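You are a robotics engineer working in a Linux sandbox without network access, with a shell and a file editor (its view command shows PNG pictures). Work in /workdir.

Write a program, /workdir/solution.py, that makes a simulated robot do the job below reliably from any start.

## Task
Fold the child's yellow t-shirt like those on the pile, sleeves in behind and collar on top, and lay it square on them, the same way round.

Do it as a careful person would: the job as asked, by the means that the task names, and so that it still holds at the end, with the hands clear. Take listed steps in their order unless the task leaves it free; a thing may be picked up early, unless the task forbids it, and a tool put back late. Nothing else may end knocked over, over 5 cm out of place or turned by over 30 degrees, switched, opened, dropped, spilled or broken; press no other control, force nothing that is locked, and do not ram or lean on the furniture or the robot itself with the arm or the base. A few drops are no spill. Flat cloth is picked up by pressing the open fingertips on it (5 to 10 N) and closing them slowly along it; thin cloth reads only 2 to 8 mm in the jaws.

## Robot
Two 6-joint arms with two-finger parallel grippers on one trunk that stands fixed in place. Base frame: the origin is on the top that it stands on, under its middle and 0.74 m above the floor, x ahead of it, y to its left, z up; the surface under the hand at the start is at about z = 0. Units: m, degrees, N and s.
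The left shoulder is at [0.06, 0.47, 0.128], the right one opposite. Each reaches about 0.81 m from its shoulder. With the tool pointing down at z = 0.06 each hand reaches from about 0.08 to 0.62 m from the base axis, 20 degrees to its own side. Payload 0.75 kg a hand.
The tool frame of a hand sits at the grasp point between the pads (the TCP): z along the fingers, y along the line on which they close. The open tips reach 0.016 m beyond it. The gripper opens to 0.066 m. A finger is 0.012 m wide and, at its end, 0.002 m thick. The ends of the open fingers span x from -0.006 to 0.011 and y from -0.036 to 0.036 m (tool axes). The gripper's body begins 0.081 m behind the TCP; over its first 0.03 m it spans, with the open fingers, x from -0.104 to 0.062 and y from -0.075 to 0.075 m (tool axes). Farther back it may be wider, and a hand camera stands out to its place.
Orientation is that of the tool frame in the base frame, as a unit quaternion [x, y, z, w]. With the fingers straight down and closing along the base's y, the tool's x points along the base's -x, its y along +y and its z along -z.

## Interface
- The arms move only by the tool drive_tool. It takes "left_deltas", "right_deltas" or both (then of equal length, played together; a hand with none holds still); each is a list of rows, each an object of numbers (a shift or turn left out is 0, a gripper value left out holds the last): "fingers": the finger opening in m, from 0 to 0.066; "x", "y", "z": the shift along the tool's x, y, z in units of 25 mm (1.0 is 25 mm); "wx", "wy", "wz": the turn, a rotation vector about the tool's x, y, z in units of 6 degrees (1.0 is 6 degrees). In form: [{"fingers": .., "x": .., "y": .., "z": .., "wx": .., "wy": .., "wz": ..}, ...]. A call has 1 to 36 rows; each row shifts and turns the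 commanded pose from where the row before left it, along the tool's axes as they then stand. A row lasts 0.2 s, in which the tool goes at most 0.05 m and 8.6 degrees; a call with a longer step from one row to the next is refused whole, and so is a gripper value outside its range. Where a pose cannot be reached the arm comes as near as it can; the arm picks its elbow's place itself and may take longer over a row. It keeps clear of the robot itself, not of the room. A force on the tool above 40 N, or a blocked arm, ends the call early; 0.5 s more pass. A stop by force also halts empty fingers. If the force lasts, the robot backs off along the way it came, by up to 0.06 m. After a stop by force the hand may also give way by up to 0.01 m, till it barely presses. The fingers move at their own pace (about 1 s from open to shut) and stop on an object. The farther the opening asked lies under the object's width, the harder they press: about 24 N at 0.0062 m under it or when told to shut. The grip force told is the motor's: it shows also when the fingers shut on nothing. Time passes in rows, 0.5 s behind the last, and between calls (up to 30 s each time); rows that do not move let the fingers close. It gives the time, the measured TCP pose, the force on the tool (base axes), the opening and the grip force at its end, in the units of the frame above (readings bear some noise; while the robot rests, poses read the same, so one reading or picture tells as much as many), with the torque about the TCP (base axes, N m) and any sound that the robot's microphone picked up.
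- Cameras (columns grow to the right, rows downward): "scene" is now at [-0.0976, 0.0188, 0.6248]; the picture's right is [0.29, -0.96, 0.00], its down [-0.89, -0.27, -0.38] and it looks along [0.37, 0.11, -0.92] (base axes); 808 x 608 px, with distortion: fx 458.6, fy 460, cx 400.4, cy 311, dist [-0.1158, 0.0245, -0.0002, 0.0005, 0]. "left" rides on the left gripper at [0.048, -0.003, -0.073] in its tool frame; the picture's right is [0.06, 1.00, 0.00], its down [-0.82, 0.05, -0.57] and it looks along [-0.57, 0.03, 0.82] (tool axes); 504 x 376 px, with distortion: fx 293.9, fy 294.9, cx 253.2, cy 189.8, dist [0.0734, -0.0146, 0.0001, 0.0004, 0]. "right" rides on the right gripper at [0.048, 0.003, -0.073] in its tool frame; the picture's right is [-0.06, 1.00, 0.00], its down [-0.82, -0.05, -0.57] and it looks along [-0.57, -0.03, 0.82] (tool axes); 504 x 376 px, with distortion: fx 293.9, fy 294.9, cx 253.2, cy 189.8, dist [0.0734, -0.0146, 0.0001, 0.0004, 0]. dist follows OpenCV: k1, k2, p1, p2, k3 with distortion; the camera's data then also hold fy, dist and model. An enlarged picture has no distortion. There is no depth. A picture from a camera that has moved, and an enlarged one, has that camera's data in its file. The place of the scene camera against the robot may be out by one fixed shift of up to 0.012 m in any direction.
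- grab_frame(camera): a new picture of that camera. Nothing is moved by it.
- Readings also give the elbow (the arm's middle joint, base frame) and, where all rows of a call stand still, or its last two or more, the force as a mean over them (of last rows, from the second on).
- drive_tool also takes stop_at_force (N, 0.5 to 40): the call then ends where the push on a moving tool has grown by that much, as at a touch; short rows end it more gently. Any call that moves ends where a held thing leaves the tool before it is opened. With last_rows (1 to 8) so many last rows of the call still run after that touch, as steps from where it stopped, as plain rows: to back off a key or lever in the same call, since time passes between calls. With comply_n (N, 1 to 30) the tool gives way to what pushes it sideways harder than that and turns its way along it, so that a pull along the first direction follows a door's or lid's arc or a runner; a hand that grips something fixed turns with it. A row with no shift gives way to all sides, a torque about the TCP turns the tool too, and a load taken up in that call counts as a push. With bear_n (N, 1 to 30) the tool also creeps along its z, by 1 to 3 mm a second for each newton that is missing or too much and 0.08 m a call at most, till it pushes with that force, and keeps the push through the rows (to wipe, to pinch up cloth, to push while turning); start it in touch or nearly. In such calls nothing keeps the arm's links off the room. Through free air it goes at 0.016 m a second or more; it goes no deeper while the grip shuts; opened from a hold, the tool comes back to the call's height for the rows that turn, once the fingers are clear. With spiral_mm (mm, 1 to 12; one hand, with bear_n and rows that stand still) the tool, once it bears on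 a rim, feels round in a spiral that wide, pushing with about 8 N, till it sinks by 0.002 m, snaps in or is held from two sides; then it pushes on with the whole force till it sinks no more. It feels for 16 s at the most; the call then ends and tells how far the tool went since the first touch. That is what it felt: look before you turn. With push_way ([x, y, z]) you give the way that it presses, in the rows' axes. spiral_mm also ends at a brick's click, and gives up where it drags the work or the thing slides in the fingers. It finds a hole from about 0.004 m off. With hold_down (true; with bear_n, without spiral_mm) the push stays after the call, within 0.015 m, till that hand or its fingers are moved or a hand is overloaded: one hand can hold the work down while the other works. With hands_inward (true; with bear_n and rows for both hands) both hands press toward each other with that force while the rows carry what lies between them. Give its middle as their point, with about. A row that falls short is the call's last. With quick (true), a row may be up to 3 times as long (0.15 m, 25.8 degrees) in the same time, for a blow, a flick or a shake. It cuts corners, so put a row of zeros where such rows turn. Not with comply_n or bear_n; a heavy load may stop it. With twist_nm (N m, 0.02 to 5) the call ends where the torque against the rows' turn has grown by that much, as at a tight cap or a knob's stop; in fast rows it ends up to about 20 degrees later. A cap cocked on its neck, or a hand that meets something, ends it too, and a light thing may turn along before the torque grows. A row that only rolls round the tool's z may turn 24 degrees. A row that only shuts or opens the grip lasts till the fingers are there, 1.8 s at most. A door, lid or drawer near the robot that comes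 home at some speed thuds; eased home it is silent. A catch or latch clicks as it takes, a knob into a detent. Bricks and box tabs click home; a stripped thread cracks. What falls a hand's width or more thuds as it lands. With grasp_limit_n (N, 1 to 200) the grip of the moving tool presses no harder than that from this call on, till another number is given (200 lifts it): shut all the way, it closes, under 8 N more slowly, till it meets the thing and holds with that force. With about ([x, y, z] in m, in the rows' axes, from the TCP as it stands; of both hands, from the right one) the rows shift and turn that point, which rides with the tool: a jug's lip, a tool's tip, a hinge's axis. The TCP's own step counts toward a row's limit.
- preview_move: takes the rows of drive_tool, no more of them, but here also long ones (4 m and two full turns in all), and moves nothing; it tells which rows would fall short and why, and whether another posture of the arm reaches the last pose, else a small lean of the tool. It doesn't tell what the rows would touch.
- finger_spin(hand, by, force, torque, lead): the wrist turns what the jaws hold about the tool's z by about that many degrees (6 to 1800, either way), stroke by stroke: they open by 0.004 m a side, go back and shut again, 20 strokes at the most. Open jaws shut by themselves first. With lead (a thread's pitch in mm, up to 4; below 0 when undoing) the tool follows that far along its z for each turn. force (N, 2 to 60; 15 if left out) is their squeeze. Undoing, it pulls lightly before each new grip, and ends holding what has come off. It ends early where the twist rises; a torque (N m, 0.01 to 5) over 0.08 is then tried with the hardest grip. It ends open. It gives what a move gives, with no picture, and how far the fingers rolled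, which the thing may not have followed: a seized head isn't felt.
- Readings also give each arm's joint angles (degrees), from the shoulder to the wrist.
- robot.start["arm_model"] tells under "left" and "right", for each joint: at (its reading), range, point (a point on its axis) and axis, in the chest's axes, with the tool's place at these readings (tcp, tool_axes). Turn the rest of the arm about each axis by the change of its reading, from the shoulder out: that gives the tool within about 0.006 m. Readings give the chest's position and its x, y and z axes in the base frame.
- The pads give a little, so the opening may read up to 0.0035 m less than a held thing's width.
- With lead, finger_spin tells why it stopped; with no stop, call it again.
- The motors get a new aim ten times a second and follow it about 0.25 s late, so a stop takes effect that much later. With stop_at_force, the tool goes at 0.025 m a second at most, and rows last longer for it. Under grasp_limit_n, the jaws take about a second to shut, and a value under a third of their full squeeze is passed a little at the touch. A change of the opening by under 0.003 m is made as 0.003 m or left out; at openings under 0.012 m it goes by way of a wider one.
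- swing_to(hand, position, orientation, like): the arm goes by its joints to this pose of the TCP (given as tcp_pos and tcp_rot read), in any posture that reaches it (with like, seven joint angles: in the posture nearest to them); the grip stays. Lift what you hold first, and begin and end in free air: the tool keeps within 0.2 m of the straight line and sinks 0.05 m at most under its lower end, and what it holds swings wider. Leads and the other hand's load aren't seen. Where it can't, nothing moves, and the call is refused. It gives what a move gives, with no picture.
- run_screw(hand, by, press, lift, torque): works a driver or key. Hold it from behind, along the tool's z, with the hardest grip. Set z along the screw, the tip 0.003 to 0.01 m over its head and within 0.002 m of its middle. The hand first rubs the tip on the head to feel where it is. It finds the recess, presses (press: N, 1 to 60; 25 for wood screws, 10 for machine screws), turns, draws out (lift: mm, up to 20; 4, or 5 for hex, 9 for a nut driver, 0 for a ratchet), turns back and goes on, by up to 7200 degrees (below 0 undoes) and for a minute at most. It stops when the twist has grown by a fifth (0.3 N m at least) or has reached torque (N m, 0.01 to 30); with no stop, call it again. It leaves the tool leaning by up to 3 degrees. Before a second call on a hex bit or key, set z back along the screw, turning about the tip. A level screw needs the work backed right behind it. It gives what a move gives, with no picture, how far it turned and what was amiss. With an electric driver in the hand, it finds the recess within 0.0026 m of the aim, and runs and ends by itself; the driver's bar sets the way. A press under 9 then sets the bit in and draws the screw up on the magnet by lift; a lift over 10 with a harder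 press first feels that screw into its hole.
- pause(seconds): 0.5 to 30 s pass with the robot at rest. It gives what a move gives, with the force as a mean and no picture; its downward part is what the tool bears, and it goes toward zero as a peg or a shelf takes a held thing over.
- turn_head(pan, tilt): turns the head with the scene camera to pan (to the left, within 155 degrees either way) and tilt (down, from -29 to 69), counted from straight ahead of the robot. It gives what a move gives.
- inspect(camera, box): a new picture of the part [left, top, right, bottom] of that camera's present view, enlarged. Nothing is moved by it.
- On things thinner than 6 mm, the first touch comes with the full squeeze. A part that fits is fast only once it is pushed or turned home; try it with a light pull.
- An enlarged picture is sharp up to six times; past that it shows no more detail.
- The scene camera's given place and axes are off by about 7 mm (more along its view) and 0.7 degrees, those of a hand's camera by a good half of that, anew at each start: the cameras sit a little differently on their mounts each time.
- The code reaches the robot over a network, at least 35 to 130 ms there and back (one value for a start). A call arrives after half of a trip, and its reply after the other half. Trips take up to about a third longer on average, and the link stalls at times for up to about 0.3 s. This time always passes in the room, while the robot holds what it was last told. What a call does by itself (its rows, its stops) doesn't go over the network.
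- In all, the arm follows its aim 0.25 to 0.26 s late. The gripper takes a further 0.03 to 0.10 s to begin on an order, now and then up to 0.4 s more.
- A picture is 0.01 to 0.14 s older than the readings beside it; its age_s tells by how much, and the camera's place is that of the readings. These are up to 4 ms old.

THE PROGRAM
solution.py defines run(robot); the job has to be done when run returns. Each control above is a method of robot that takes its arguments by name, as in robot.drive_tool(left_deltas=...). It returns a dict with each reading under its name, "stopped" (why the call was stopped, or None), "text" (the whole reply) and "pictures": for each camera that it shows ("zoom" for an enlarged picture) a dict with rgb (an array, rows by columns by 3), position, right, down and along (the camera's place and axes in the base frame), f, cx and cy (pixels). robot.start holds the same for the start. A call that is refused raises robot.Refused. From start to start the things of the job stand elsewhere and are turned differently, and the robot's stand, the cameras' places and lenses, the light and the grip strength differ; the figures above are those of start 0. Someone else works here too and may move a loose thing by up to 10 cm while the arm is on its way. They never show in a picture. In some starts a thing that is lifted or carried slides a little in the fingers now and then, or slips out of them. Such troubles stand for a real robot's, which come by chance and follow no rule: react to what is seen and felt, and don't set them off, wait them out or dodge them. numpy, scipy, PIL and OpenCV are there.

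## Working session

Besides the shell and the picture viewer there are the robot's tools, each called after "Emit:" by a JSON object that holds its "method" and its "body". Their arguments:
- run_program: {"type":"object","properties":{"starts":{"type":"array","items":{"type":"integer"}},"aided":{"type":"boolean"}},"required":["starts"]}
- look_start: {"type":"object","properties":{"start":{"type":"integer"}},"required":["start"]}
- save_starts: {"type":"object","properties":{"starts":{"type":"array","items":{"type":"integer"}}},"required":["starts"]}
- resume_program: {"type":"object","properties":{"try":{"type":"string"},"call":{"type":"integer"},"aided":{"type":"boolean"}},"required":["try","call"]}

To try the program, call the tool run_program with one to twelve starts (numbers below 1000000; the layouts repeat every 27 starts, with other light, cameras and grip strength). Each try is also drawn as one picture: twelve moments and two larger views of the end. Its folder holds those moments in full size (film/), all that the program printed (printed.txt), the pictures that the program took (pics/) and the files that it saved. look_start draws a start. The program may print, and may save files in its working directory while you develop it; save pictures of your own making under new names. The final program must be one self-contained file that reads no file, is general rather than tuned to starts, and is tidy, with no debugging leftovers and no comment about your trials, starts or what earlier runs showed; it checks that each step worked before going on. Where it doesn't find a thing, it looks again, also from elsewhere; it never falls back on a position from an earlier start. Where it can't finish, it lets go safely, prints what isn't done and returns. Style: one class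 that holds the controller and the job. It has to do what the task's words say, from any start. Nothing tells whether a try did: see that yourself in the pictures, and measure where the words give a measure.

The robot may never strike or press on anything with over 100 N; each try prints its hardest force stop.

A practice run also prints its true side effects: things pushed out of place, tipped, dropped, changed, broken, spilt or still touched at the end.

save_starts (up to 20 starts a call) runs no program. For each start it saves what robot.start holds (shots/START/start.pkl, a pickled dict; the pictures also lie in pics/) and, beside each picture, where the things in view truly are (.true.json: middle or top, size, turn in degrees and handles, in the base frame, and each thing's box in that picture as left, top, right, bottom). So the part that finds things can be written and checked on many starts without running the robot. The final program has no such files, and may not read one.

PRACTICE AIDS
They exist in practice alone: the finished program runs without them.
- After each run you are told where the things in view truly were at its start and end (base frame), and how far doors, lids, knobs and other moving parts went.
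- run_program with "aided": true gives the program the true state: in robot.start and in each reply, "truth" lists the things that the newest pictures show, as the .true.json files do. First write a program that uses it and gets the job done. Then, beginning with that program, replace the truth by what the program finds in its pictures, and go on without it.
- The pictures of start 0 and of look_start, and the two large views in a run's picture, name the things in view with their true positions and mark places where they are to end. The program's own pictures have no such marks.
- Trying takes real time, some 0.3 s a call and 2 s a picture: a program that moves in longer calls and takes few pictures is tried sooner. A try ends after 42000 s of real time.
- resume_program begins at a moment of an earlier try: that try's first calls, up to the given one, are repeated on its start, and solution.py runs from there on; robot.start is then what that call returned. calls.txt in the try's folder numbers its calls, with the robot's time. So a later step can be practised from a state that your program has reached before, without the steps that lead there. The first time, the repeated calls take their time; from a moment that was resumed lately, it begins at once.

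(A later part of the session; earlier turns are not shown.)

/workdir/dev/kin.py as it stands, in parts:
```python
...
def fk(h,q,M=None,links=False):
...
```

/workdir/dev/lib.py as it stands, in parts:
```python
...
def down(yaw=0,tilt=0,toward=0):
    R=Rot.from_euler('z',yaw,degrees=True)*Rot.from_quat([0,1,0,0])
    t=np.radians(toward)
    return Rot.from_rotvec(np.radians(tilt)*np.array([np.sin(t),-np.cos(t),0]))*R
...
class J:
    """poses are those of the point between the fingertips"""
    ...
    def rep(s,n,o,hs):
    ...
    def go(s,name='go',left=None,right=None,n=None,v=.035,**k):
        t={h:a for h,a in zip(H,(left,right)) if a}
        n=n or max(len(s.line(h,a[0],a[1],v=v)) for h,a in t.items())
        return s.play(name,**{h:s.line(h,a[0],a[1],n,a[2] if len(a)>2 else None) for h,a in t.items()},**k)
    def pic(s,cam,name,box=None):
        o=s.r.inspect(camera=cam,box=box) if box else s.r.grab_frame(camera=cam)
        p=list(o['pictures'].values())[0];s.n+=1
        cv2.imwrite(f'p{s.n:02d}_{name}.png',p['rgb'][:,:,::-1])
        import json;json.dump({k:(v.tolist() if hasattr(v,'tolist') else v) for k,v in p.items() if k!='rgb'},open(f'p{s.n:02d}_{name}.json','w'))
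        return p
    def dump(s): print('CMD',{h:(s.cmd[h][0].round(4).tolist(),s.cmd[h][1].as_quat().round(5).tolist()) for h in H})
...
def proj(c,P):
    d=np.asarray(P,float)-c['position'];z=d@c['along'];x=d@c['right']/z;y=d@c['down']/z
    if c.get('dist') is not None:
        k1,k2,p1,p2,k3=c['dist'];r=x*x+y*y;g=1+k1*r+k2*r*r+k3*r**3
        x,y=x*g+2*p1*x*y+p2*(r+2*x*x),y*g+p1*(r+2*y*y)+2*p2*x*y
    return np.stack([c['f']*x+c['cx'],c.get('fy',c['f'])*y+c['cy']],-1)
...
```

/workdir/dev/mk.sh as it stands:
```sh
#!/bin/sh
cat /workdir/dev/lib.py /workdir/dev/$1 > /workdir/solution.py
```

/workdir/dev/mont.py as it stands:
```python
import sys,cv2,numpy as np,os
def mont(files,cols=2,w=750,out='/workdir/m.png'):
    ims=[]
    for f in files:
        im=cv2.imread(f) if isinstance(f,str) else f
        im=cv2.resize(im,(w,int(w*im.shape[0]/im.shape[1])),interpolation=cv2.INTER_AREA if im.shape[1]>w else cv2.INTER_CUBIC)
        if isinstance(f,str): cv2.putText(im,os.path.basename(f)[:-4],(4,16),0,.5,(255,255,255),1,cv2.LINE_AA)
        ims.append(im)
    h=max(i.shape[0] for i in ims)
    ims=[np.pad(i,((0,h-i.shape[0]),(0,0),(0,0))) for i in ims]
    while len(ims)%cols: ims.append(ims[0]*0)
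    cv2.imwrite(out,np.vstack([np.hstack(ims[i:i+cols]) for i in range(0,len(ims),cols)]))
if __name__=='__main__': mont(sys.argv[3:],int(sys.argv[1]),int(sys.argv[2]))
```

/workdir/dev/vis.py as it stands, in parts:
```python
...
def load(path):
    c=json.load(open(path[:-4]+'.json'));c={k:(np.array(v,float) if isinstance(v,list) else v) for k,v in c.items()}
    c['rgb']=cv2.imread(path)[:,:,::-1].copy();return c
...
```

View /workdir/c.png

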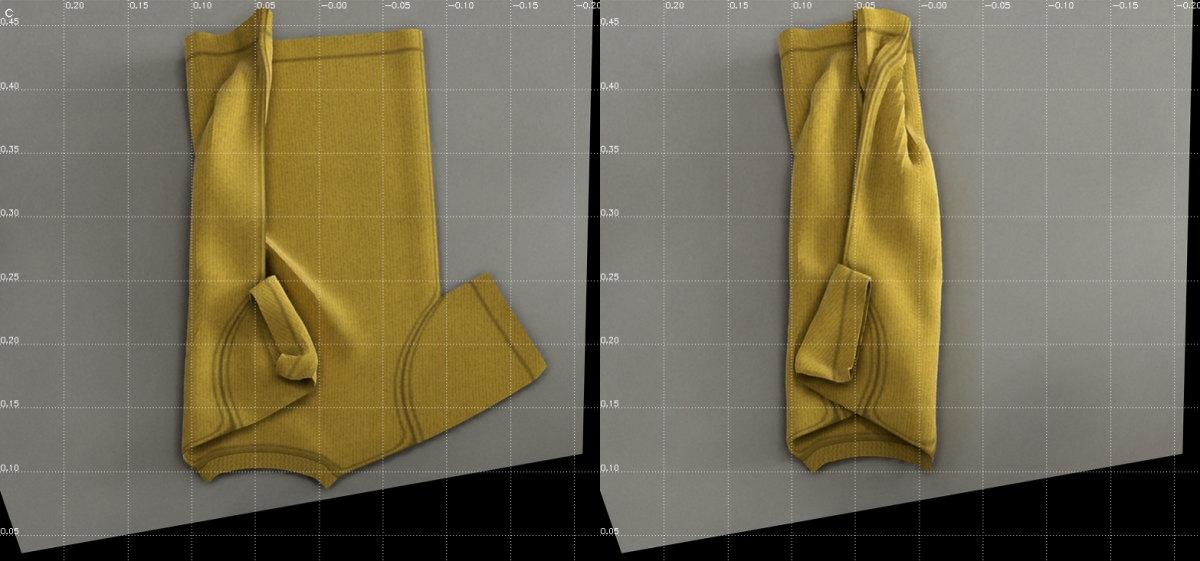

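View /workdir/m.png

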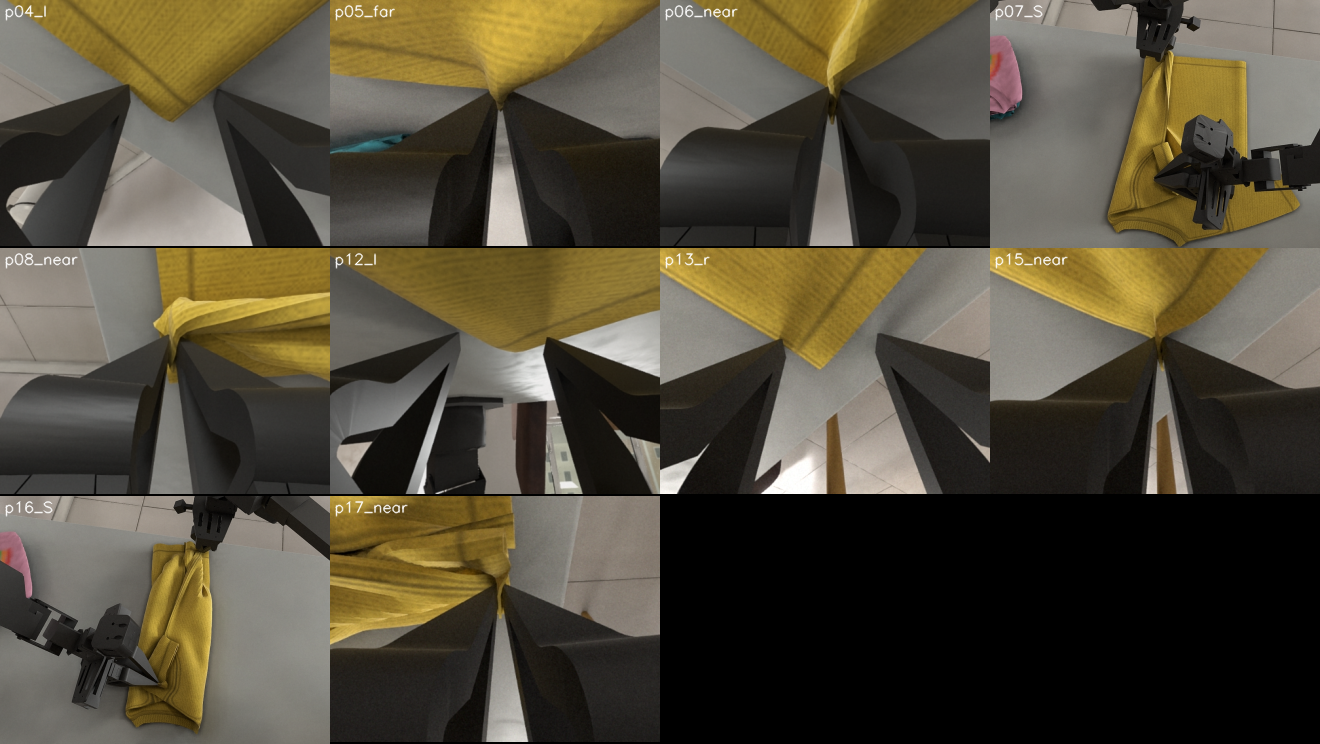

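```bash
cd /workdir; cat > dev/e8.py <<'EOF'
POSES=[([.36,.13,.10],0,0,0),([.20,.15,.12],60,0,0),([.22,.16,.15],-90,0,0),([.33,.04,.12],-60,0,0),([.17,-.10,.07],-90,35,-90),([.16,-.16,.04],-90,40,-90),([.18,.04,.05],-90,55,-90),
 ([.30,.30,.15],-120,0,0),([.36,.30,.14],-100,30,180),([.36,.14,.04],-90,15,-90),([.24,.12,.12],-150,0,0),([.28,.08,.06],-90,30,180),([.2,.2,.10],0,15,180),([.36,.13,.10],0,0,0)]
def run(robot):
    j=J(robot)
    j.rep('head',robot.turn_head(pan=15,tilt=56),[])
    home={'left':([.3,.3,.24],down(-35),.066),'right':([.3,-.3,.24],down(35),.066)}
    j.go('home',**home,v=.045)
    j.pic('scene','S');j.pic('scene','Z',[220,200,640,515])
    for h,sg in(('left',1),('right',-1)):
        for i,(p,yaw,tilt,tw) in enumerate(POSES):
            p=np.array([p[0],.02+sg*(p[1]-.02)-(.03 if sg<0 else 0),p[2]])
            j.go(f'{h[0]}{i}',**{h:(p,down(yaw*sg,tilt,tw*sg))},v=.04)
            j.pic(h,f'{h[0]}{i}')
            if i in(0,4,5,6,8,11): j.pic('scene',f'S{h[0]}{i}')
        j.go('home',**{h:home[h]},v=.045)
EOF
dev/mk.sh e8.py
```

```text
(no output)
```

Emit:
{"method": "run_program", "body": {"starts": [0,1,2], "aided": true}}

```text
start 0: the program ran to its end; ended at 69 s after 74 calls; force stops 0; side effects: none; picture: runs/010_start0/film.png
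truly, at the start (base frame, m): yellow t-shirt middle [0.241, 0.02, 0.002], its own corners (two of the hem, then the upper outer ends) [[0.424, 0.155, 0.002], [0.423, -0.114, 0.005], [0.154, -0.189, 0.003], [0.154, 0.229, 0.003]], the middle of its top edge [0.081, 0.02, 0.002], 100% lying open; folded pink t-shirt middle [0.295, 0.366, 0.03], turned 113.0 degrees; folded teal t-shirt middle [0.295, 0.369, 0.01], turned 110.0 degrees
truly, at the end (base frame, m): yellow t-shirt middle [0.241, 0.02, 0.002], its own corners (two of the hem, then the upper outer ends) [[0.424, 0.155, 0.002], [0.423, -0.114, 0.005], [0.154, -0.189, 0.003], [0.154, 0.229, 0.003]], the middle of its top edge [0.081, 0.02, 0.002], 100% lying open; folded pink t-shirt middle [0.295, 0.366, 0.03], turned 113.0 degrees; folded teal t-shirt middle [0.295, 0.369, 0.01], turned 110.0 degrees
.3] op 0.0659 
l3    l t13.5 r13 tip [327  42 120] err [-3  2  0] [ 0  0 -1] F [-7.0, 9.6, -1.6] op 0.0659 
l4    l t15.4 r15 tip [174 -99  73] err [4 1 3] [ 0 -1  0] F [-0.4, -1.3, 2.4] op 0.0659 
l5    l t16.5 r17 tip [ 165 -154   36] err [ 5  6 -4] [ 1 -1  0] F [-1.5, 10.0, 1.3] op 0.0659 
l6    l t18.6 r20 tip [182  38  47] err [ 2 -2 -3] [ 1 -1  0] F [2.5, -6.1, -3.0] op 0.0659 
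l7    l t21.1 r23 tip [296 299 146] err [-4 -1 -4] [0 1 0] F [-1.2, -0.1, -3.9] op 0.0659 
l8    l t22.7 r25 tip [358 300 140] err [-2  0  0] [0 0 0] F [-8.1, 3.1, -1.9] op 0.0659 
l9    l t24.5 r27 tip [362 140  46] err [2 0 6] [-1  0  0] F [1.7, 0.2, 2.6] op 0.0659 
l10   l t26.7 r29 tip [240 123 112] err [ 0  3 -8] [1 0 1] F [0.2, -0.2, -4.1] op 0.0659 
l11   l t29.2 r31 tip [279  83  60] err [-1  3  0] [ 0  0 -1] F [-7.2, 8.4, -0.9] op 0.0659 
l12   l t32.4 r35 tip [203 199  99] err [ 3 -1 -1] [0 0 0] F [5.8, -5.2, 0.0] op 0.0659 
l13   l t34.0 r37 tip [357 130 101] err [-3  0  1] [0 0 0] F [-6.4, 7.0, -1.2] op 0.0659 
home  l t36.0 r39 tip [301 299 240] err [ 1 -1  0] [0 0 0] F [5.3, -4.9, 2.9] op 0.0659 
r0    r t37.8 r40 tip [ 359 -123  102] err [-1 -3  2] [0 0 0] F [-6.7, -7.7, -2.6] op 0.0659 
r1    r t40.2 r43 tip [ 203 -139  118] err [ 3  1 -2] [0 0 0] F [3.8, 7.8, -0.2] op 0.0659 
r2    r t44.7 r46 tip [ 218 -152  144] err [-2 -2 -6] [-1  0  0] F [-0.9, 1.8, -4.7] op 0.0659 
r3    r t46.4 r48 tip [328 -32 121] err [-2 -2  1] [0 0 1] F [-6.6, -11.6, -2.6] op 0.0659 
r4    r t48.3 r50 tip [173 110  75] err [3 0 5] [ 0 -1  0] F [0.7, 1.8, 3.2] op 0.0659 
r5    r t49.4 r52 tip [163 165  38] err [ 3 -5 -2] [-1 -1  0] F [-3.2, -11.6, 1.5] op 0.0659 
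r6    r t51.4 r55 tip [182 -26  49] err [ 2  4 -1] [-1 -1  0] F [1.7, 6.8, -3.9] op 0.0659 
r7    r t53.9 r58 tip [ 296 -290  144] err [-4  0 -6] [0 1 0] F [-0.6, 1.5, -4.8] op 0.0659 
r8    r t55.6 r59 tip [ 357 -290  139] err [-3  0 -1] [1 0 0] F [-7.8, -4.0, -2.8] op 0.0659 
r9    r t57.5 r62 tip [ 362 -129   46] err [2 1 6] [1 0 0] F [2.0, 1.7, 2.9] op 0.0659 
r10   r t60.0 r64 tip [ 241 -113  113] err [ 1 -3 -7] [-1  0 -1] F [-1.3, -1.4, -4.7] op 0.0659 
r11   r t62.6 r66 tip [279 -71  61] err [-1 -1  1] [ 0 -1  1] F [-7.1, -9.7, -1.1] op 0.0659 
r12   r t65.7 r70 tip [ 203 -188   99] err [ 3  2 -1] [0 0 0] F [4.9, 6.9, 0.1] op 0.0659 
r13   r t67.4 r71 tip [ 356 -121  101] err [-4 -1  1] [0 0 0] F [-7.4, -7.4, -2.2] op 0.0659 
home  r t69.2 r73 tip [ 301 -299  239] err [ 1  1 -1] [ 0  0 -1] F [3.8, 4.7, 4.2] op 0.0659

start 1: the program ran to its end; ended at 67 s after 74 calls; force stops 0; side effects: none; picture: runs/010_start1/film.png
truly, at the start (base frame, m): yellow t-shirt middle [0.241, 0.02, 0.002], its own corners (two of the hem, then the upper outer ends) [[0.424, 0.155, 0.002], [0.423, -0.114, 0.005], [0.154, -0.189, 0.003], [0.154, 0.229, 0.003]], the middle of its top edge [0.081, 0.02, 0.002], 100% lying open; folded pink t-shirt middle [0.255, 0.354, 0.03], turned 64.0 degrees; folded teal t-shirt middle [0.262, 0.362, 0.01], turned 62.0 degrees
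truly, at the end (base frame, m): yellow t-shirt middle [0.241, 0.02, 0.002], its own corners (two of the hem, then the upper outer ends) [[0.424, 0.155, 0.002], [0.423, -0.114, 0.005], [0.154, -0.189, 0.003], [0.154, 0.229, 0.003]], the middle of its top edge [0.081, 0.02, 0.002], 100% lying open; folded pink t-shirt middle [0.255, 0.354, 0.03], turned 64.0 degrees; folded teal t-shirt middle [0.262, 0.362, 0.01], turned 62.0 degrees
] op 0.0659 
l3    l t12.9 r13 tip [328  44 120] err [-2  4  0] [ 0  0 -1] F [-7.0, 11.5, -3.6] op 0.0659 
l4    l t14.7 r15 tip [ 172 -103   76] err [ 2 -3  6] [ 0 -1  0] F [0.9, -1.3, 2.4] op 0.0659 
l5    l t15.8 r17 tip [ 163 -155   37] err [ 3  5 -3] [1 0 0] F [-1.5, 11.8, 1.0] op 0.0659 
l6    l t17.9 r20 tip [181  38  47] err [ 1 -2 -3] [1 0 0] F [3.5, -6.7, -2.9] op 0.0659 
l7    l t20.2 r23 tip [295 301 145] err [-5  1 -5] [0 1 1] F [0.1, -0.4, -5.3] op 0.0659 
l8    l t21.9 r25 tip [357 301 141] err [-3  1  1] [0 0 0] F [-8.5, 3.6, -2.1] op 0.0659 
l9    l t23.5 r27 tip [361 138  47] err [ 1 -2  7] [-1  0  0] F [1.4, -0.3, 3.9] op 0.0659 
l10   l t25.8 r29 tip [240 125 112] err [ 0  5 -8] [1 0 1] F [-0.3, 0.6, -4.1] op 0.0659 
l11   l t28.2 r31 tip [279  80  61] err [-1  0  1] [ 0  0 -1] F [-8.6, 9.4, -0.1] op 0.0659 
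l12   l t31.2 r35 tip [202 200  99] err [ 2  0 -1] [0 0 0] F [6.0, -5.7, 0.3] op 0.0659 
l13   l t32.9 r36 tip [354 131  98] err [-6  1 -2] [0 0 0] F [-6.7, 6.4, -3.2] op 0.0659 
home  l t34.7 r38 tip [300 297 238] err [ 0 -3 -2] [0 0 0] F [5.5, -4.6, 3.7] op 0.0659 
r0    r t36.6 r40 tip [ 360 -121  102] err [ 0 -1  2] [0 0 0] F [-5.5, -7.4, -1.7] op 0.0659 
r1    r t38.9 r43 tip [ 205 -139  118] err [ 5  1 -2] [0 0 0] F [3.4, 6.9, 0.5] op 0.0659 
r2    r t43.3 r46 tip [ 217 -151  144] err [-3 -1 -6] [-1  0  0] F [-0.3, 0.9, -4.1] op 0.0659 
r3    r t45.0 r48 tip [325 -31 120] err [-5 -1  0] [0 0 1] F [-5.8, -10.1, -3.9] op 0.0659 
r4    r t46.8 r50 tip [174 111  74] err [4 1 4] [ 0  0 -1] F [0.4, 0.9, 2.7] op 0.0659 
r5    r t47.9 r52 tip [162 165  39] err [ 2 -5 -1] [-1  0  0] F [-2.4, -10.6, 0.3] op 0.0659 
r6    r t50.0 r54 tip [177 -29  51] err [-3  1  1] [-1  0  0] F [1.6, 7.3, -2.7] op 0.0659 
r7    r t52.4 r57 tip [ 293 -288  144] err [-7  2 -6] [ 0  1 -1] F [-1.3, -0.4, -3.0] op 0.0659 
r8    r t54.0 r59 tip [ 356 -289  140] err [-4  1  0] [1 0 0] F [-8.5, -2.8, -0.4] op 0.0659 
r9    r t55.6 r61 tip [ 359 -130   45] err [-1  0  5] [1 0 0] F [0.3, 0.3, 2.7] op 0.0659 
r10   r t58.0 r63 tip [ 240 -115  113] err [ 0 -5 -7] [-1  0 -1] F [0.9, -0.4, -4.7] op 0.0659 
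r11   r t60.4 r66 tip [278 -70  60] err [-2  0  0] [0 0 0] F [-6.8, -8.3, 0.2] op 0.0659 
r12   r t63.6 r69 tip [ 202 -190   98] err [ 2  0 -2] [0 0 0] F [4.3, 5.5, -0.8] op 0.0659 
r13   r t65.2 r71 tip [ 356 -118  100] err [-4  2  0] [0 1 0] F [-6.8, -6.1, -2.3] op 0.0659 
home  r t67.0 r73 tip [ 298 -297  237] err [-2  3 -3] [0 0 0] F [4.7, 4.6, 4.0] op 0.0659

start 2: the program ran to its end; ended at 68 s after 74 calls; force stops 0; side effects: none; picture: runs/010_start2/film.png
truly, at the start (base frame, m): yellow t-shirt middle [0.241, 0.02, 0.002], its own corners (two of the hem, then the upper outer ends) [[0.423, 0.155, 0.002], [0.424, -0.114, 0.005], [0.154, -0.189, 0.003], [0.153, 0.229, 0.003]], the middle of its top edge [0.081, 0.02, 0.002], 100% lying open; folded pink t-shirt middle [0.312, 0.305, 0.03], turned 93.0 degrees; folded teal t-shirt middle [0.313, 0.313, 0.01], turned 91.0 degrees
truly, at the end (base frame, m): yellow t-shirt middle [0.241, 0.02, 0.002], its own corners (two of the hem, then the upper outer ends) [[0.423, 0.155, 0.002], [0.424, -0.114, 0.005], [0.154, -0.189, 0.003], [0.153, 0.229, 0.003]], the middle of its top edge [0.081, 0.02, 0.002], 100% lying open; folded pink t-shirt middle [0.312, 0.305, 0.03], turned 93.0 degrees; folded teal t-shirt middle [0.313, 0.313, 0.01], turned 91.0 degrees
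] op 0.0659 
l3    l t13.5 r13 tip [328  42 121] err [-2  2  1] [ 0  0 -1] F [-6.1, 9.3, -2.9] op 0.0659 
l4    l t15.3 r15 tip [172 -99  75] err [2 1 5] [ 0 -1  0] F [-0.6, -1.0, 3.8] op 0.0659 
l5    l t16.4 r17 tip [ 162 -154   36] err [ 2  6 -4] [ 1 -1  0] F [-1.7, 10.0, 0.4] op 0.0659 
l6    l t18.4 r20 tip [180  38  47] err [ 0 -2 -3] [ 1 -1  0] F [4.0, -6.5, -3.3] op 0.0659 
l7    l t20.8 r23 tip [298 298 145] err [-2 -2 -5] [-1  1  1] F [-1.6, -0.2, -2.9] op 0.0659 
l8    l t22.4 r25 tip [357 300 141] err [-3  0  1] [-1  0 -1] F [-7.7, 3.2, -1.3] op 0.0659 
l9    l t24.2 r27 tip [360 139  45] err [ 0 -1  5] [-1  0  0] F [1.6, -0.1, 2.2] op 0.0659 
l10   l t26.4 r29 tip [241 123 111] err [ 1  3 -9] [1 0 1] F [-0.3, 0.0, -4.8] op 0.0659 
l11   l t28.8 r31 tip [280  82  61] err [0 2 1] [ 0 -1 -1] F [-7.3, 8.7, -0.5] op 0.0659 
l12   l t31.9 r35 tip [202 198  99] err [ 2 -2 -1] [0 0 0] F [5.2, -5.5, -0.3] op 0.0659 
l13   l t33.6 r36 tip [356 130 101] err [-4  0  1] [0 0 0] F [-7.2, 5.4, -0.8] op 0.0659 
home  l t35.4 r38 tip [300 299 239] err [ 0 -1 -1] [0 0 1] F [3.5, -2.8, 1.3] op 0.0659 
r0    r t37.1 r40 tip [ 359 -126  102] err [-1 -6  2] [0 0 0] F [-5.3, -8.1, -1.9] op 0.0659 
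r1    r t39.5 r42 tip [ 202 -139  118] err [ 2  1 -2] [0 0 0] F [4.1, 8.3, 0.2] op 0.0659 
r2    r t43.9 r46 tip [ 217 -151  145] err [-3 -1 -5] [-1  0  0] F [-0.4, -1.4, -5.3] op 0.0659 
r3    r t45.5 r48 tip [326 -30 121] err [-4  0  1] [0 0 1] F [-7.1, -11.0, -3.8] op 0.0659 
r4    r t47.3 r49 tip [173 111  77] err [3 1 7] [ 0 -1  0] F [0.5, 2.2, 3.5] op 0.0659 
r5    r t48.5 r51 tip [165 165  36] err [ 5 -5 -4] [-1 -1  0] F [-2.1, -11.4, 0.6] op 0.0659 
r6    r t50.5 r58 tip [182 -28  48] err [ 2  2 -2] [-1  0  0] F [2.9, 6.9, -2.0] op 0.0659 
r7    r t52.9 r61 tip [ 295 -291  146] err [-5 -1 -4] [1 1 0] F [-1.4, 0.6, -4.3] op 0.0659 
r8    r t54.5 r63 tip [ 356 -290  141] err [-4  0  1] [1 0 1] F [-8.7, -4.0, -2.9] op 0.0659 
r9    r t56.3 r65 tip [ 361 -128   49] err [1 2 9] [1 0 0] F [1.8, 0.9, 2.6] op 0.0659 
r10   r t58.5 r67 tip [ 241 -113  112] err [ 1 -3 -8] [-1  0 -1] F [0.1, -0.7, -5.2] op 0.0659 
r11   r t61.0 r69 tip [278 -71  62] err [-2 -1  2] [0 0 1] F [-8.8, -9.6, -0.7] op 0.0659 
r12   r t64.1 r73 tip [ 204 -188   99] err [ 4  2 -1] [0 0 0] F [5.4, 5.6, -0.3] op 0.0659 
r13   r t65.7 r75 tip [ 355 -122  100] err [-5 -2  0] [0 0 0] F [-7.5, -7.4, -2.1] op 0.0659 
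home  r t67.5 r77 tip [ 300 -299  239] err [ 0  1 -1] [1 0 0] F [5.9, 4.0, 4.4] op 0.0659
```

```bash
cd /workdir; sed -i 's/^H=(.left.,.right.)$/H=("left","right")\n_LOG=open("log.txt","w")\ndef print(*a,flush=True):\n    _LOG.write(" ".join(map(str,a))+"\\n");_LOG.flush()/' dev/lib.py
cat > dev/cal.py <<'EOF'
import sys,glob,re
from vis import *
from kin import fk,Rot,least_squares
from scipy.ndimage import map_coordinates
from mont import mont
def yellow(rgb):
    h=cv2.cvtColor(cv2.GaussianBlur(rgb,(0,0),.7),cv2.COLOR_RGB2HSV);return ((h[...,0]>14)&(h[...,0]<36)&(h[...,1]>120)&(h[...,2]>50)).astype(np.uint8)
def rays(c,uv):
    K=np.array([[c['f'],0,c['cx']],[0,c.get('fy',c['f']),c['cy']],[0,0,1]])
    n=cv2.undistortPoints(uv.astype(float)[:,None],K,c.get('dist'))[:,0];return np.c_[n,np.ones(len(n))]
def axes(c): return Rot.from_matrix(np.array([c['right'],c['down'],c['along']]).T).as_matrix()
def outline(c):
    m=yellow(c['rgb']);n,lab,st,_=cv2.connectedComponentsWithStats(m)
    if n<2: return np.zeros((0,2))
    m=(lab==1+np.argmax(st[1:,4])).astype(np.uint8)
    v=c['rgb'].max(2);dark=cv2.dilate(((v<.55*np.median(v[m>0]))).astype(np.uint8),np.ones((9,9)))
    p=max(cv2.findContours(m,0,1)[0],key=len)[:,0];h,w=m.shape
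    ok=(dark[p[:,1],p[:,0]]==0)&(p.min(1)>3)&(p[:,0]<w-4)&(p[:,1]<h-4)
    return p[ok][::6]
def data(d):
    L={n:o for n,c,o in pickle.load(open(d+'log.pkl','rb'))}
    sc=load(d+'p02_Z.png');m=yellow(sc['rgb']);n,lab,st,_=cv2.connectedComponentsWithStats(m);m=(lab==1+np.argmax(st[1:,4])).astype(np.uint8)
    m=cv2.morphologyEx(m,cv2.MORPH_CLOSE,np.ones((5,5)))
    sd=cv2.GaussianBlur(cv2.distanceTransform(1-m,2,5)-cv2.distanceTransform(m,2,5),(0,0),1.5)*.72/sc['f']
    V=[]
    for f in sorted(glob.glob(d+'p*.png')):
        k=re.match(r'p\d+_([lr]\d+)\.png',f.split('/')[-1])
        if not k: continue
        k=k[1];h='left' if k[0]=='l' else 'right';c=load(f);o=L[k];p=outline(c)
        if len(p)<10: continue
        R=Rot.from_quat(o[h+'_tcp_rot']).as_matrix();P=np.array(o[h+'_tcp_pos'])
        r=rays(c,p);w=r@axes(c).T;ok=w[:,2]/np.linalg.norm(w,axis=1)<-.4
        V.append(dict(k=k,h=h,q=np.array(o[h+'_joint angles']),r=r[ok],A=R.T@axes(c),t=R.T@(c['position']-P),P=P,R=R,c=c,p=p[ok]))
    return sc,sd,V
rv=lambda v:Rot.from_rotvec(np.radians(v)).as_matrix()
def scam(sc,x):
    A=axes(sc)@rv(x[:3]);return dict(sc,right=A[:,0],down=A[:,1],along=A[:,2],position=sc['position']+x[3:6]*1e-3)
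def true(v,x):
    o=x[6:18] if v['h']=='left' else x[18:30]
    dq=np.insert(o[:6],2,0)
    if len(x)>30:
        P0,R0,pts=fk(v['h'],v['q'],links=True);rad=lambda p:np.hypot(*(p-pts[1])[:2])
        dq=dq+np.array([0,x[30]*(rad(pts[3])+rad(pts[5]))/.7,0,x[31]*(rad(pts[5])-rad(pts[3]))/.3,0,x[32]*(rad(P0)-rad(pts[5]))/.2,0])
    P0,R0=fk(v['h'],v['q']);P,R=fk(v['h'],v['q']+dq)
    P=v['P']+P-P0;R=R@R0.T@v['R']
    return P,R,P+R@(v['t']+o[9:12]*1e-3),R@v['A']@rv(o[6:9])
def res(v,C,A,s,sd):
    w=v['r']@A.T;G=C+w*((.002-C[2])/w[:,2])[:,None];uv=proj(s,G)
    return map_coordinates(sd,uv[:,::-1].T,order=1,mode='nearest')*1e3
def fit(sc,sd,V,flex=False):
    sig=np.r_[[.5]*3,[8]*3,([2.]*6+[.3]*3+[3]*3)*2,[2.]*(3*flex)]
    x=np.zeros(len(sig))
    for fs in(8,2):
        def f(x):
            s=scam(sc,x);r=np.concatenate([res(v,*true(v,x)[2:],s,sd) for v in V])
            return np.r_[np.sign(r)*np.sqrt(np.log1p((r/fs)**2))*fs/2/3,x/sig]
        x=least_squares(f,x,x_scale=sig,diff_step=None,max_nfev=15).x
    return x
if __name__=='__main__':
  np.set_printoptions(suppress=True,precision=1,linewidth=170)
  for d in sys.argv[1:]:
    sc,sd,V=data(d)
    for flex in(False,True):
        x=fit(sc,sd,V,flex);s=scam(sc,x)
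        print(d,'scene',x[:6],'\n L',x[6:18],'\n R',x[18:30],x[30:])
        print(' med',np.array([np.median(abs(res(v,*true(v,x)[2:],s,sd))) for v in V]))
        print(' truth',map_coordinates(sd,proj(s,[[.424,.1,.002],[.424,-.06,.002],[.35,.155,.002],[.35,-.114,.002]])[:,::-1].T,order=1)*1e3)
    pickle.dump(x,open(d+'x.pkl','wb'))
EOF
cd dev; time python3 cal.py ../runs/010_start{0,1,2}/
```

```text
../runs/010_start0/ scene [-1.   0.8 -0.2 -0.3 -0.2  0.4] 
 L [ 0.5 -0.  -0.4 -1.4 -0.7 -0.2 -0.1 -0.1  0.  -1.  -1.5  0.1] 
 R [-0.3  0.5  0.   1.1 -0.2 -0.2 -0.  -0.1 -0.  -0.  -0.5  0.2] []
 med [ 1.2 11.4  8.4  2.8  8.   4.1  nan  8.6 10.9  7.1 12.9 23.3  4.2  1.3  0.6  0.4  1.4  1.8  1.9  1.7  nan  6.3  5.7  2.9  1.9  4.7  1.3  1. ]
 truth [-0.5 -2.  -3.4  3.3]
../runs/010_start0/ scene [-1.   0.7 -0.3 -0.8 -0.4  0.5] 
 L [ 0.2  0.  -0.8 -1.  -0.4 -0.  -0.1  0.   0.1  0.2 -1.1 -0.2] 
 R [-0.3  0.5 -0.1  1.1 -0.  -0.1 -0.  -0.1 -0.  -0.  -0.2  0.2] [ 0.1 -0.  -0. ]
 med [ 1.3 10.6  7.9  2.7  9.2  4.7  nan 15.7 14.   9.3 14.5 25.7  3.1  1.3  0.8  0.5  1.3  1.8  1.9  1.5  nan  6.1  5.5  3.   2.1  4.3  1.6  0.8]
 truth [-0.4 -2.1 -3.5  3.3]
../runs/010_start1/ scene [-0.   0.1  0.5  0.3 -0.1 -0.6] 
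 L [-0.2 -0.1 -0.   2.5  1.3  0.2 -0.2  0.  -0.2  0.1 -0.1 -0.6] 
 R [ 0.9 -0.7  0.  -1.7  0.3 -1.1 -0.   0.  -0.  -0.   0.1 -0.1] []
 med [ 8.9 13.3  5.1  2.9  2.5  1.8  nan 12.5  3.2  4.1  5.3  2.8  3.4  6.9  0.6  1.7  2.1  2.   0.8  1.1  nan  3.4  3.8  1.   1.1  0.6  0.5  0.2]
 truth [-3.2 -1.7 -9.3  4.2]
../runs/010_start1/ scene [-0.1  0.1  0.3  0.3  0.  -0.4] 
 L [-0.2 -0.3  0.1  2.4  1.5  0.4 -0.2  0.  -0.1  0.2 -0.  -0.8] 
 R [ 1.  -0.7 -0.  -1.8  0.4 -1.1 -0.   0.1 -0.2 -0.1 -0.  -0.1] [ 0.  -0.   0.1]
 med [ 7.9 10.9  4.2  2.8  2.2  1.6  nan 13.3  4.   3.5  4.6  2.7  3.4  6.1  0.7  1.9  1.5  1.9  0.8  1.1  nan  2.4  3.8  0.4  1.2  0.8  1.1  0.3]
 truth [-2.4 -1.4 -9.   4. ]
../runs/010_start2/ scene [-0.4  0.3  0.3 -0.1 -0.3  0. ] 
 L [ 0.2  0.5 -0.  -2.  -0.4  0.8  0.2 -0.1  0.  -0.8 -1.2  0.2] 
 R [ 0.4  0.5 -0.  -2.  -0.1 -1.3 -0.   0.1 -0.  -0.6  0.3  0.3] []
 med [ 1.1  0.9  1.9  1.3  6.5  4.3  nan 12.   1.1  3.6  6.4 14.   1.7  0.6  1.6  2.2  3.5  1.1  1.4  1.1  nan  1.6  1.9  4.4  1.   3.7  2.7  1.6]
 truth [1.9 1.6 0.9 1.7]
../runs/010_start2/ scene [-0.4  0.4  0.3 -0.1 -0.   0.1] 
 L [ 0.5  0.5 -0.1 -2.3 -0.4  0.9  0.3  0.1 -0.1 -0.9 -0.8  0.6] 
 R [ 0.5  0.8 -0.3 -2.1  0.  -1.  -0.1  0.2  0.  -1.1  0.6  0.3] [-0.  -0.1 -0. ]
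 med [ 0.9  1.   1.8  1.5  4.7  4.4  nan  8.4  1.2  3.4  4.3 10.3  1.5  0.7  0.7  1.6  2.7  0.8  1.8  0.8  nan  1.9  2.7  3.6  1.2  2.4  2.9  0.4]
 truth [2.1 1.7 1.  1.7]
numpy/_core/fromnumeric.py:3860: RuntimeWarning: Mean of empty slice.
  return _methods._mean(a, axis=axis, dtype=dtype,
numpy/_core/_methods.py:144: RuntimeWarning: invalid value encountered in divide
  ret = ret.dtype.type(ret / rcount)

real	0m49.990s
user	1m7.552s
sys	0m0.132s
```

```bash
cd /workdir; ls; ls dev; cat dev/lib.py; cat dev/mk.sh; ls runs 2>/dev/null | head -30
```

```text
c.png
dev
m.png
pics
runs
shots
solution.py
start0
cal.py
e2.py
e3.py
e4.py
e5.py
e6.py
e7.py
e8.py
kin.py
lib.py
mk.sh
mont.py
t1.py
t2.py
t3.py
t4.py
tv.py
vis.py
import time, pickle, numpy as np, cv2
from scipy.spatial.transform import Rotation as Rot, Slerp
H=("left","right")
_LOG=open("log.txt","w")
def print(*a,flush=True):
    _LOG.write(" ".join(map(str,a))+"\n");_LOG.flush()
def down(yaw=0,tilt=0,toward=0):
    R=Rot.from_euler('z',yaw,degrees=True)*Rot.from_quat([0,1,0,0])
    t=np.radians(toward)
    return Rot.from_rotvec(np.radians(tilt)*np.array([np.sin(t),-np.cos(t),0]))*R
def tcp(tip,R): return np.array(tip,float)-R.apply([0,0,.016])
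class J:
    """poses are those of the point between the fingertips"""
    def __init__(s,r,cmd=None):
        s.r=r; s.last=r.start; s.T0=time.time(); s.log=[]; s.n=0
        s.cmd={h:s.meas(h) for h in H}
        if cmd: s.cmd.update({h:(np.array(p),Rot.from_quat(q)) for h,(p,q) in cmd.items()})
    def meas(s,h):
        R=Rot.from_quat(s.last[h+'_tcp_rot']);return np.array(s.last[h+'_tcp_pos'])+R.apply([0,0,.016]),R
    def rep(s,n,o,hs):
        s.last=o
        s.log.append((n,{h:(s.cmd[h][0].copy(),s.cmd[h][1].as_quat()) for h in H},{k:v for k,v in o.items() if k not in('pictures','text')}))
        pickle.dump(s.log,open('log.pkl','wb'))
        for l in o['text'].split('\n'):
            if not l.startswith(('left_','right_','time_s','chest','head','left joints','right joints','truth')): print('   >>',l[:300])
        for h in hs:
            p,R=s.meas(h)
            print(f"{n:6s}{h[0]} t{o['time_s']:.1f} r{time.time()-s.T0:.0f}",'tip',(p*1e3).round().astype(int),'err',((p-s.cmd[h][0])*1e3).round().astype(int),(R*s.cmd[h][1].inv()).as_rotvec(degrees=True).round().astype(int),'F',o[h+'_ft_force'],'op',o[h+'_opening'],o['stopped'] or '',flush=True)
    def line(s,h,P,R=None,n=None,f=None,start=None,v=.035):
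        p0,r0=start or s.cmd[h];R=r0 if R is None else R;P=np.array(P,float);rv=(r0.inv()*R).as_rotvec()
        n=n or max(1,int(np.ceil(max(np.linalg.norm(P-p0)/v,np.degrees(np.linalg.norm(rv))/8))))
        return [(p0+(P-p0)*i/n,r0*Rot.from_rotvec(rv*i/n),f) for i in range(1,n+1)]
    def play(s,name='go',left=None,right=None,**k):
        paths={h:list(p) for h,p in zip(H,(left,right)) if p};n=max(map(len,paths.values()))
        for p in paths.values(): p+=[p[-1]]*(n-len(p))
        for a in range(0,n,36):
            kw={}
            for h,path in paths.items():
                rows=[]
                for P,R,f in path[a:a+36]:
                    p0,r0=s.cmd[h];d=r0.inv().apply(tcp(P,R)-tcp(p0,r0))/.025;w=(r0.inv()*R).as_rotvec(degrees=True)/6
                    row=dict(x=d[0],y=d[1],z=d[2],wx=w[0],wy=w[1],wz=w[2])
                    if f is not None: row['fingers']=f
                    rows.append({k:round(float(v),5) for k,v in row.items()});s.cmd[h]=(np.array(P,float),R)
                kw[h+'_deltas']=rows
            o=s.r.drive_tool(**kw,**k);s.rep(name,o,paths)
        return o
    def go(s,name='go',left=None,right=None,n=None,v=.035,**k):
        t={h:a for h,a in zip(H,(left,right)) if a}
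        n=n or max(len(s.line(h,a[0],a[1],v=v)) for h,a in t.items())
        return s.play(name,**{h:s.line(h,a[0],a[1],n,a[2] if len(a)>2 else None) for h,a in t.items()},**k)
    def pic(s,cam,name,box=None):
        o=s.r.inspect(camera=cam,box=box) if box else s.r.grab_frame(camera=cam)
        p=list(o['pictures'].values())[0];s.n+=1
        cv2.imwrite(f'p{s.n:02d}_{name}.png',p['rgb'][:,:,::-1])
        import json;json.dump({k:(v.tolist() if hasattr(v,'tolist') else v) for k,v in p.items() if k!='rgb'},open(f'p{s.n:02d}_{name}.json','w'))
        return p
    def dump(s): print('CMD',{h:(s.cmd[h][0].round(4).tolist(),s.cmd[h][1].as_quat().round(5).tolist()) for h in H})
Z=np.array([0,0,1.])
def hd(a): return np.array([np.cos(np.radians(a)),np.sin(np.radians(a)),0])
def proj(c,P):
    d=np.asarray(P,float)-c['position'];z=d@c['along'];x=d@c['right']/z;y=d@c['down']/z
    if c.get('dist') is not None:
        k1,k2,p1,p2,k3=c['dist'];r=x*x+y*y;g=1+k1*r+k2*r*r+k3*r**3
        x,y=x*g+2*p1*x*y+p2*(r+2*x*x),y*g+p1*(r+2*y*y)+2*p2*x*y
    return np.stack([c['f']*x+c['cx'],c.get('fy',c['f'])*y+c['cy']],-1)
def yellow(rgb):
    h=cv2.cvtColor(rgb,cv2.COLOR_RGB2HSV);return (h[...,0]>14)&(h[...,0]<36)&(h[...,1]>110)&(h[...,2]>60)
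def edge(c,p,n,z=.003,span=.03):
    m=yellow(c['rgb']).astype(np.float32);s=np.arange(-span,span,.0005);t=np.arange(-.005,.0051,.001)
    P=p*[1,1,0]+z*Z+s[:,None,None]*n+t[None,:,None]*np.cross(Z,n);uv=proj(c,P).astype(np.float32)
    v=cv2.remap(m,uv[...,0],uv[...,1],cv2.INTER_LINEAR).mean(1)
    i=np.nonzero(v>.5)[0];return s[i[-1]] if len(i) else np.nan
def press(j,pts,force=5.):
    """pts: hand -> point on the surface"""
    free={h:j.last[h+'_ft_force'][2] for h in pts}
    j.go('touch',**{h:(p-.002*Z,j.cmd[h][1]) for h,p in pts.items()},n=3)
    for _ in range(5):
        miss={h:force+np.clip(free[h],2,5)-j.last[h+'_ft_force'][2] for h in pts}
        mv={h:(j.cmd[h][0]-Z*np.clip(m*.0009+.0005,-.004,.005),j.cmd[h][1]) for h,m in miss.items() if m>1.2}
        if not mv: break
        j.go('press',**mv,n=1)
def shut(j,spec,n=6):
    """spec: hand -> (opening, shift)"""
    P={}
    for h,(w,sh) in spec.items():
        p,R=j.cmd[h]
        P[h]=[(p+sh*(i/n)+.0002*Z*(i%2),R,w*(1-i/n)) for i in range(1,n+1)]+[(p+sh+.0003*Z,R,0),(p+sh,R,0)]
    j.play('shut',**P)
def cloud(c,p,z=.003,span=.04):
    s=np.arange(-span,span,.0005);X,Y=np.meshgrid(p[0]+s,p[1]+s);P=np.stack([X,Y,X*0+z],-1);uv=proj(c,P).astype(np.float32)
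    m=cv2.remap(yellow(c['rgb']).astype(np.uint8),uv[...,0],uv[...,1],cv2.INTER_NEAREST)
    m=cv2.morphologyEx(m,cv2.MORPH_OPEN,np.ones((3,3)))
    n,lab,st,_=cv2.connectedComponentsWithStats(m)
    return P[lab==1+np.argmax(st[1:,4])]*[1,1,0]
def truth(j):
    o=j.r.grab_frame(camera='scene');return {t['name'].split()[-2]:t for t in o['truth']}
#!/bin/sh
cat /workdir/dev/lib.py /workdir/dev/$1 > /workdir/solution.py
002_start1
003_start0
004_start0
005_start0
006_start0
007_start0
008_start0
009_start0
010_start0
010_start1
010_start2
```

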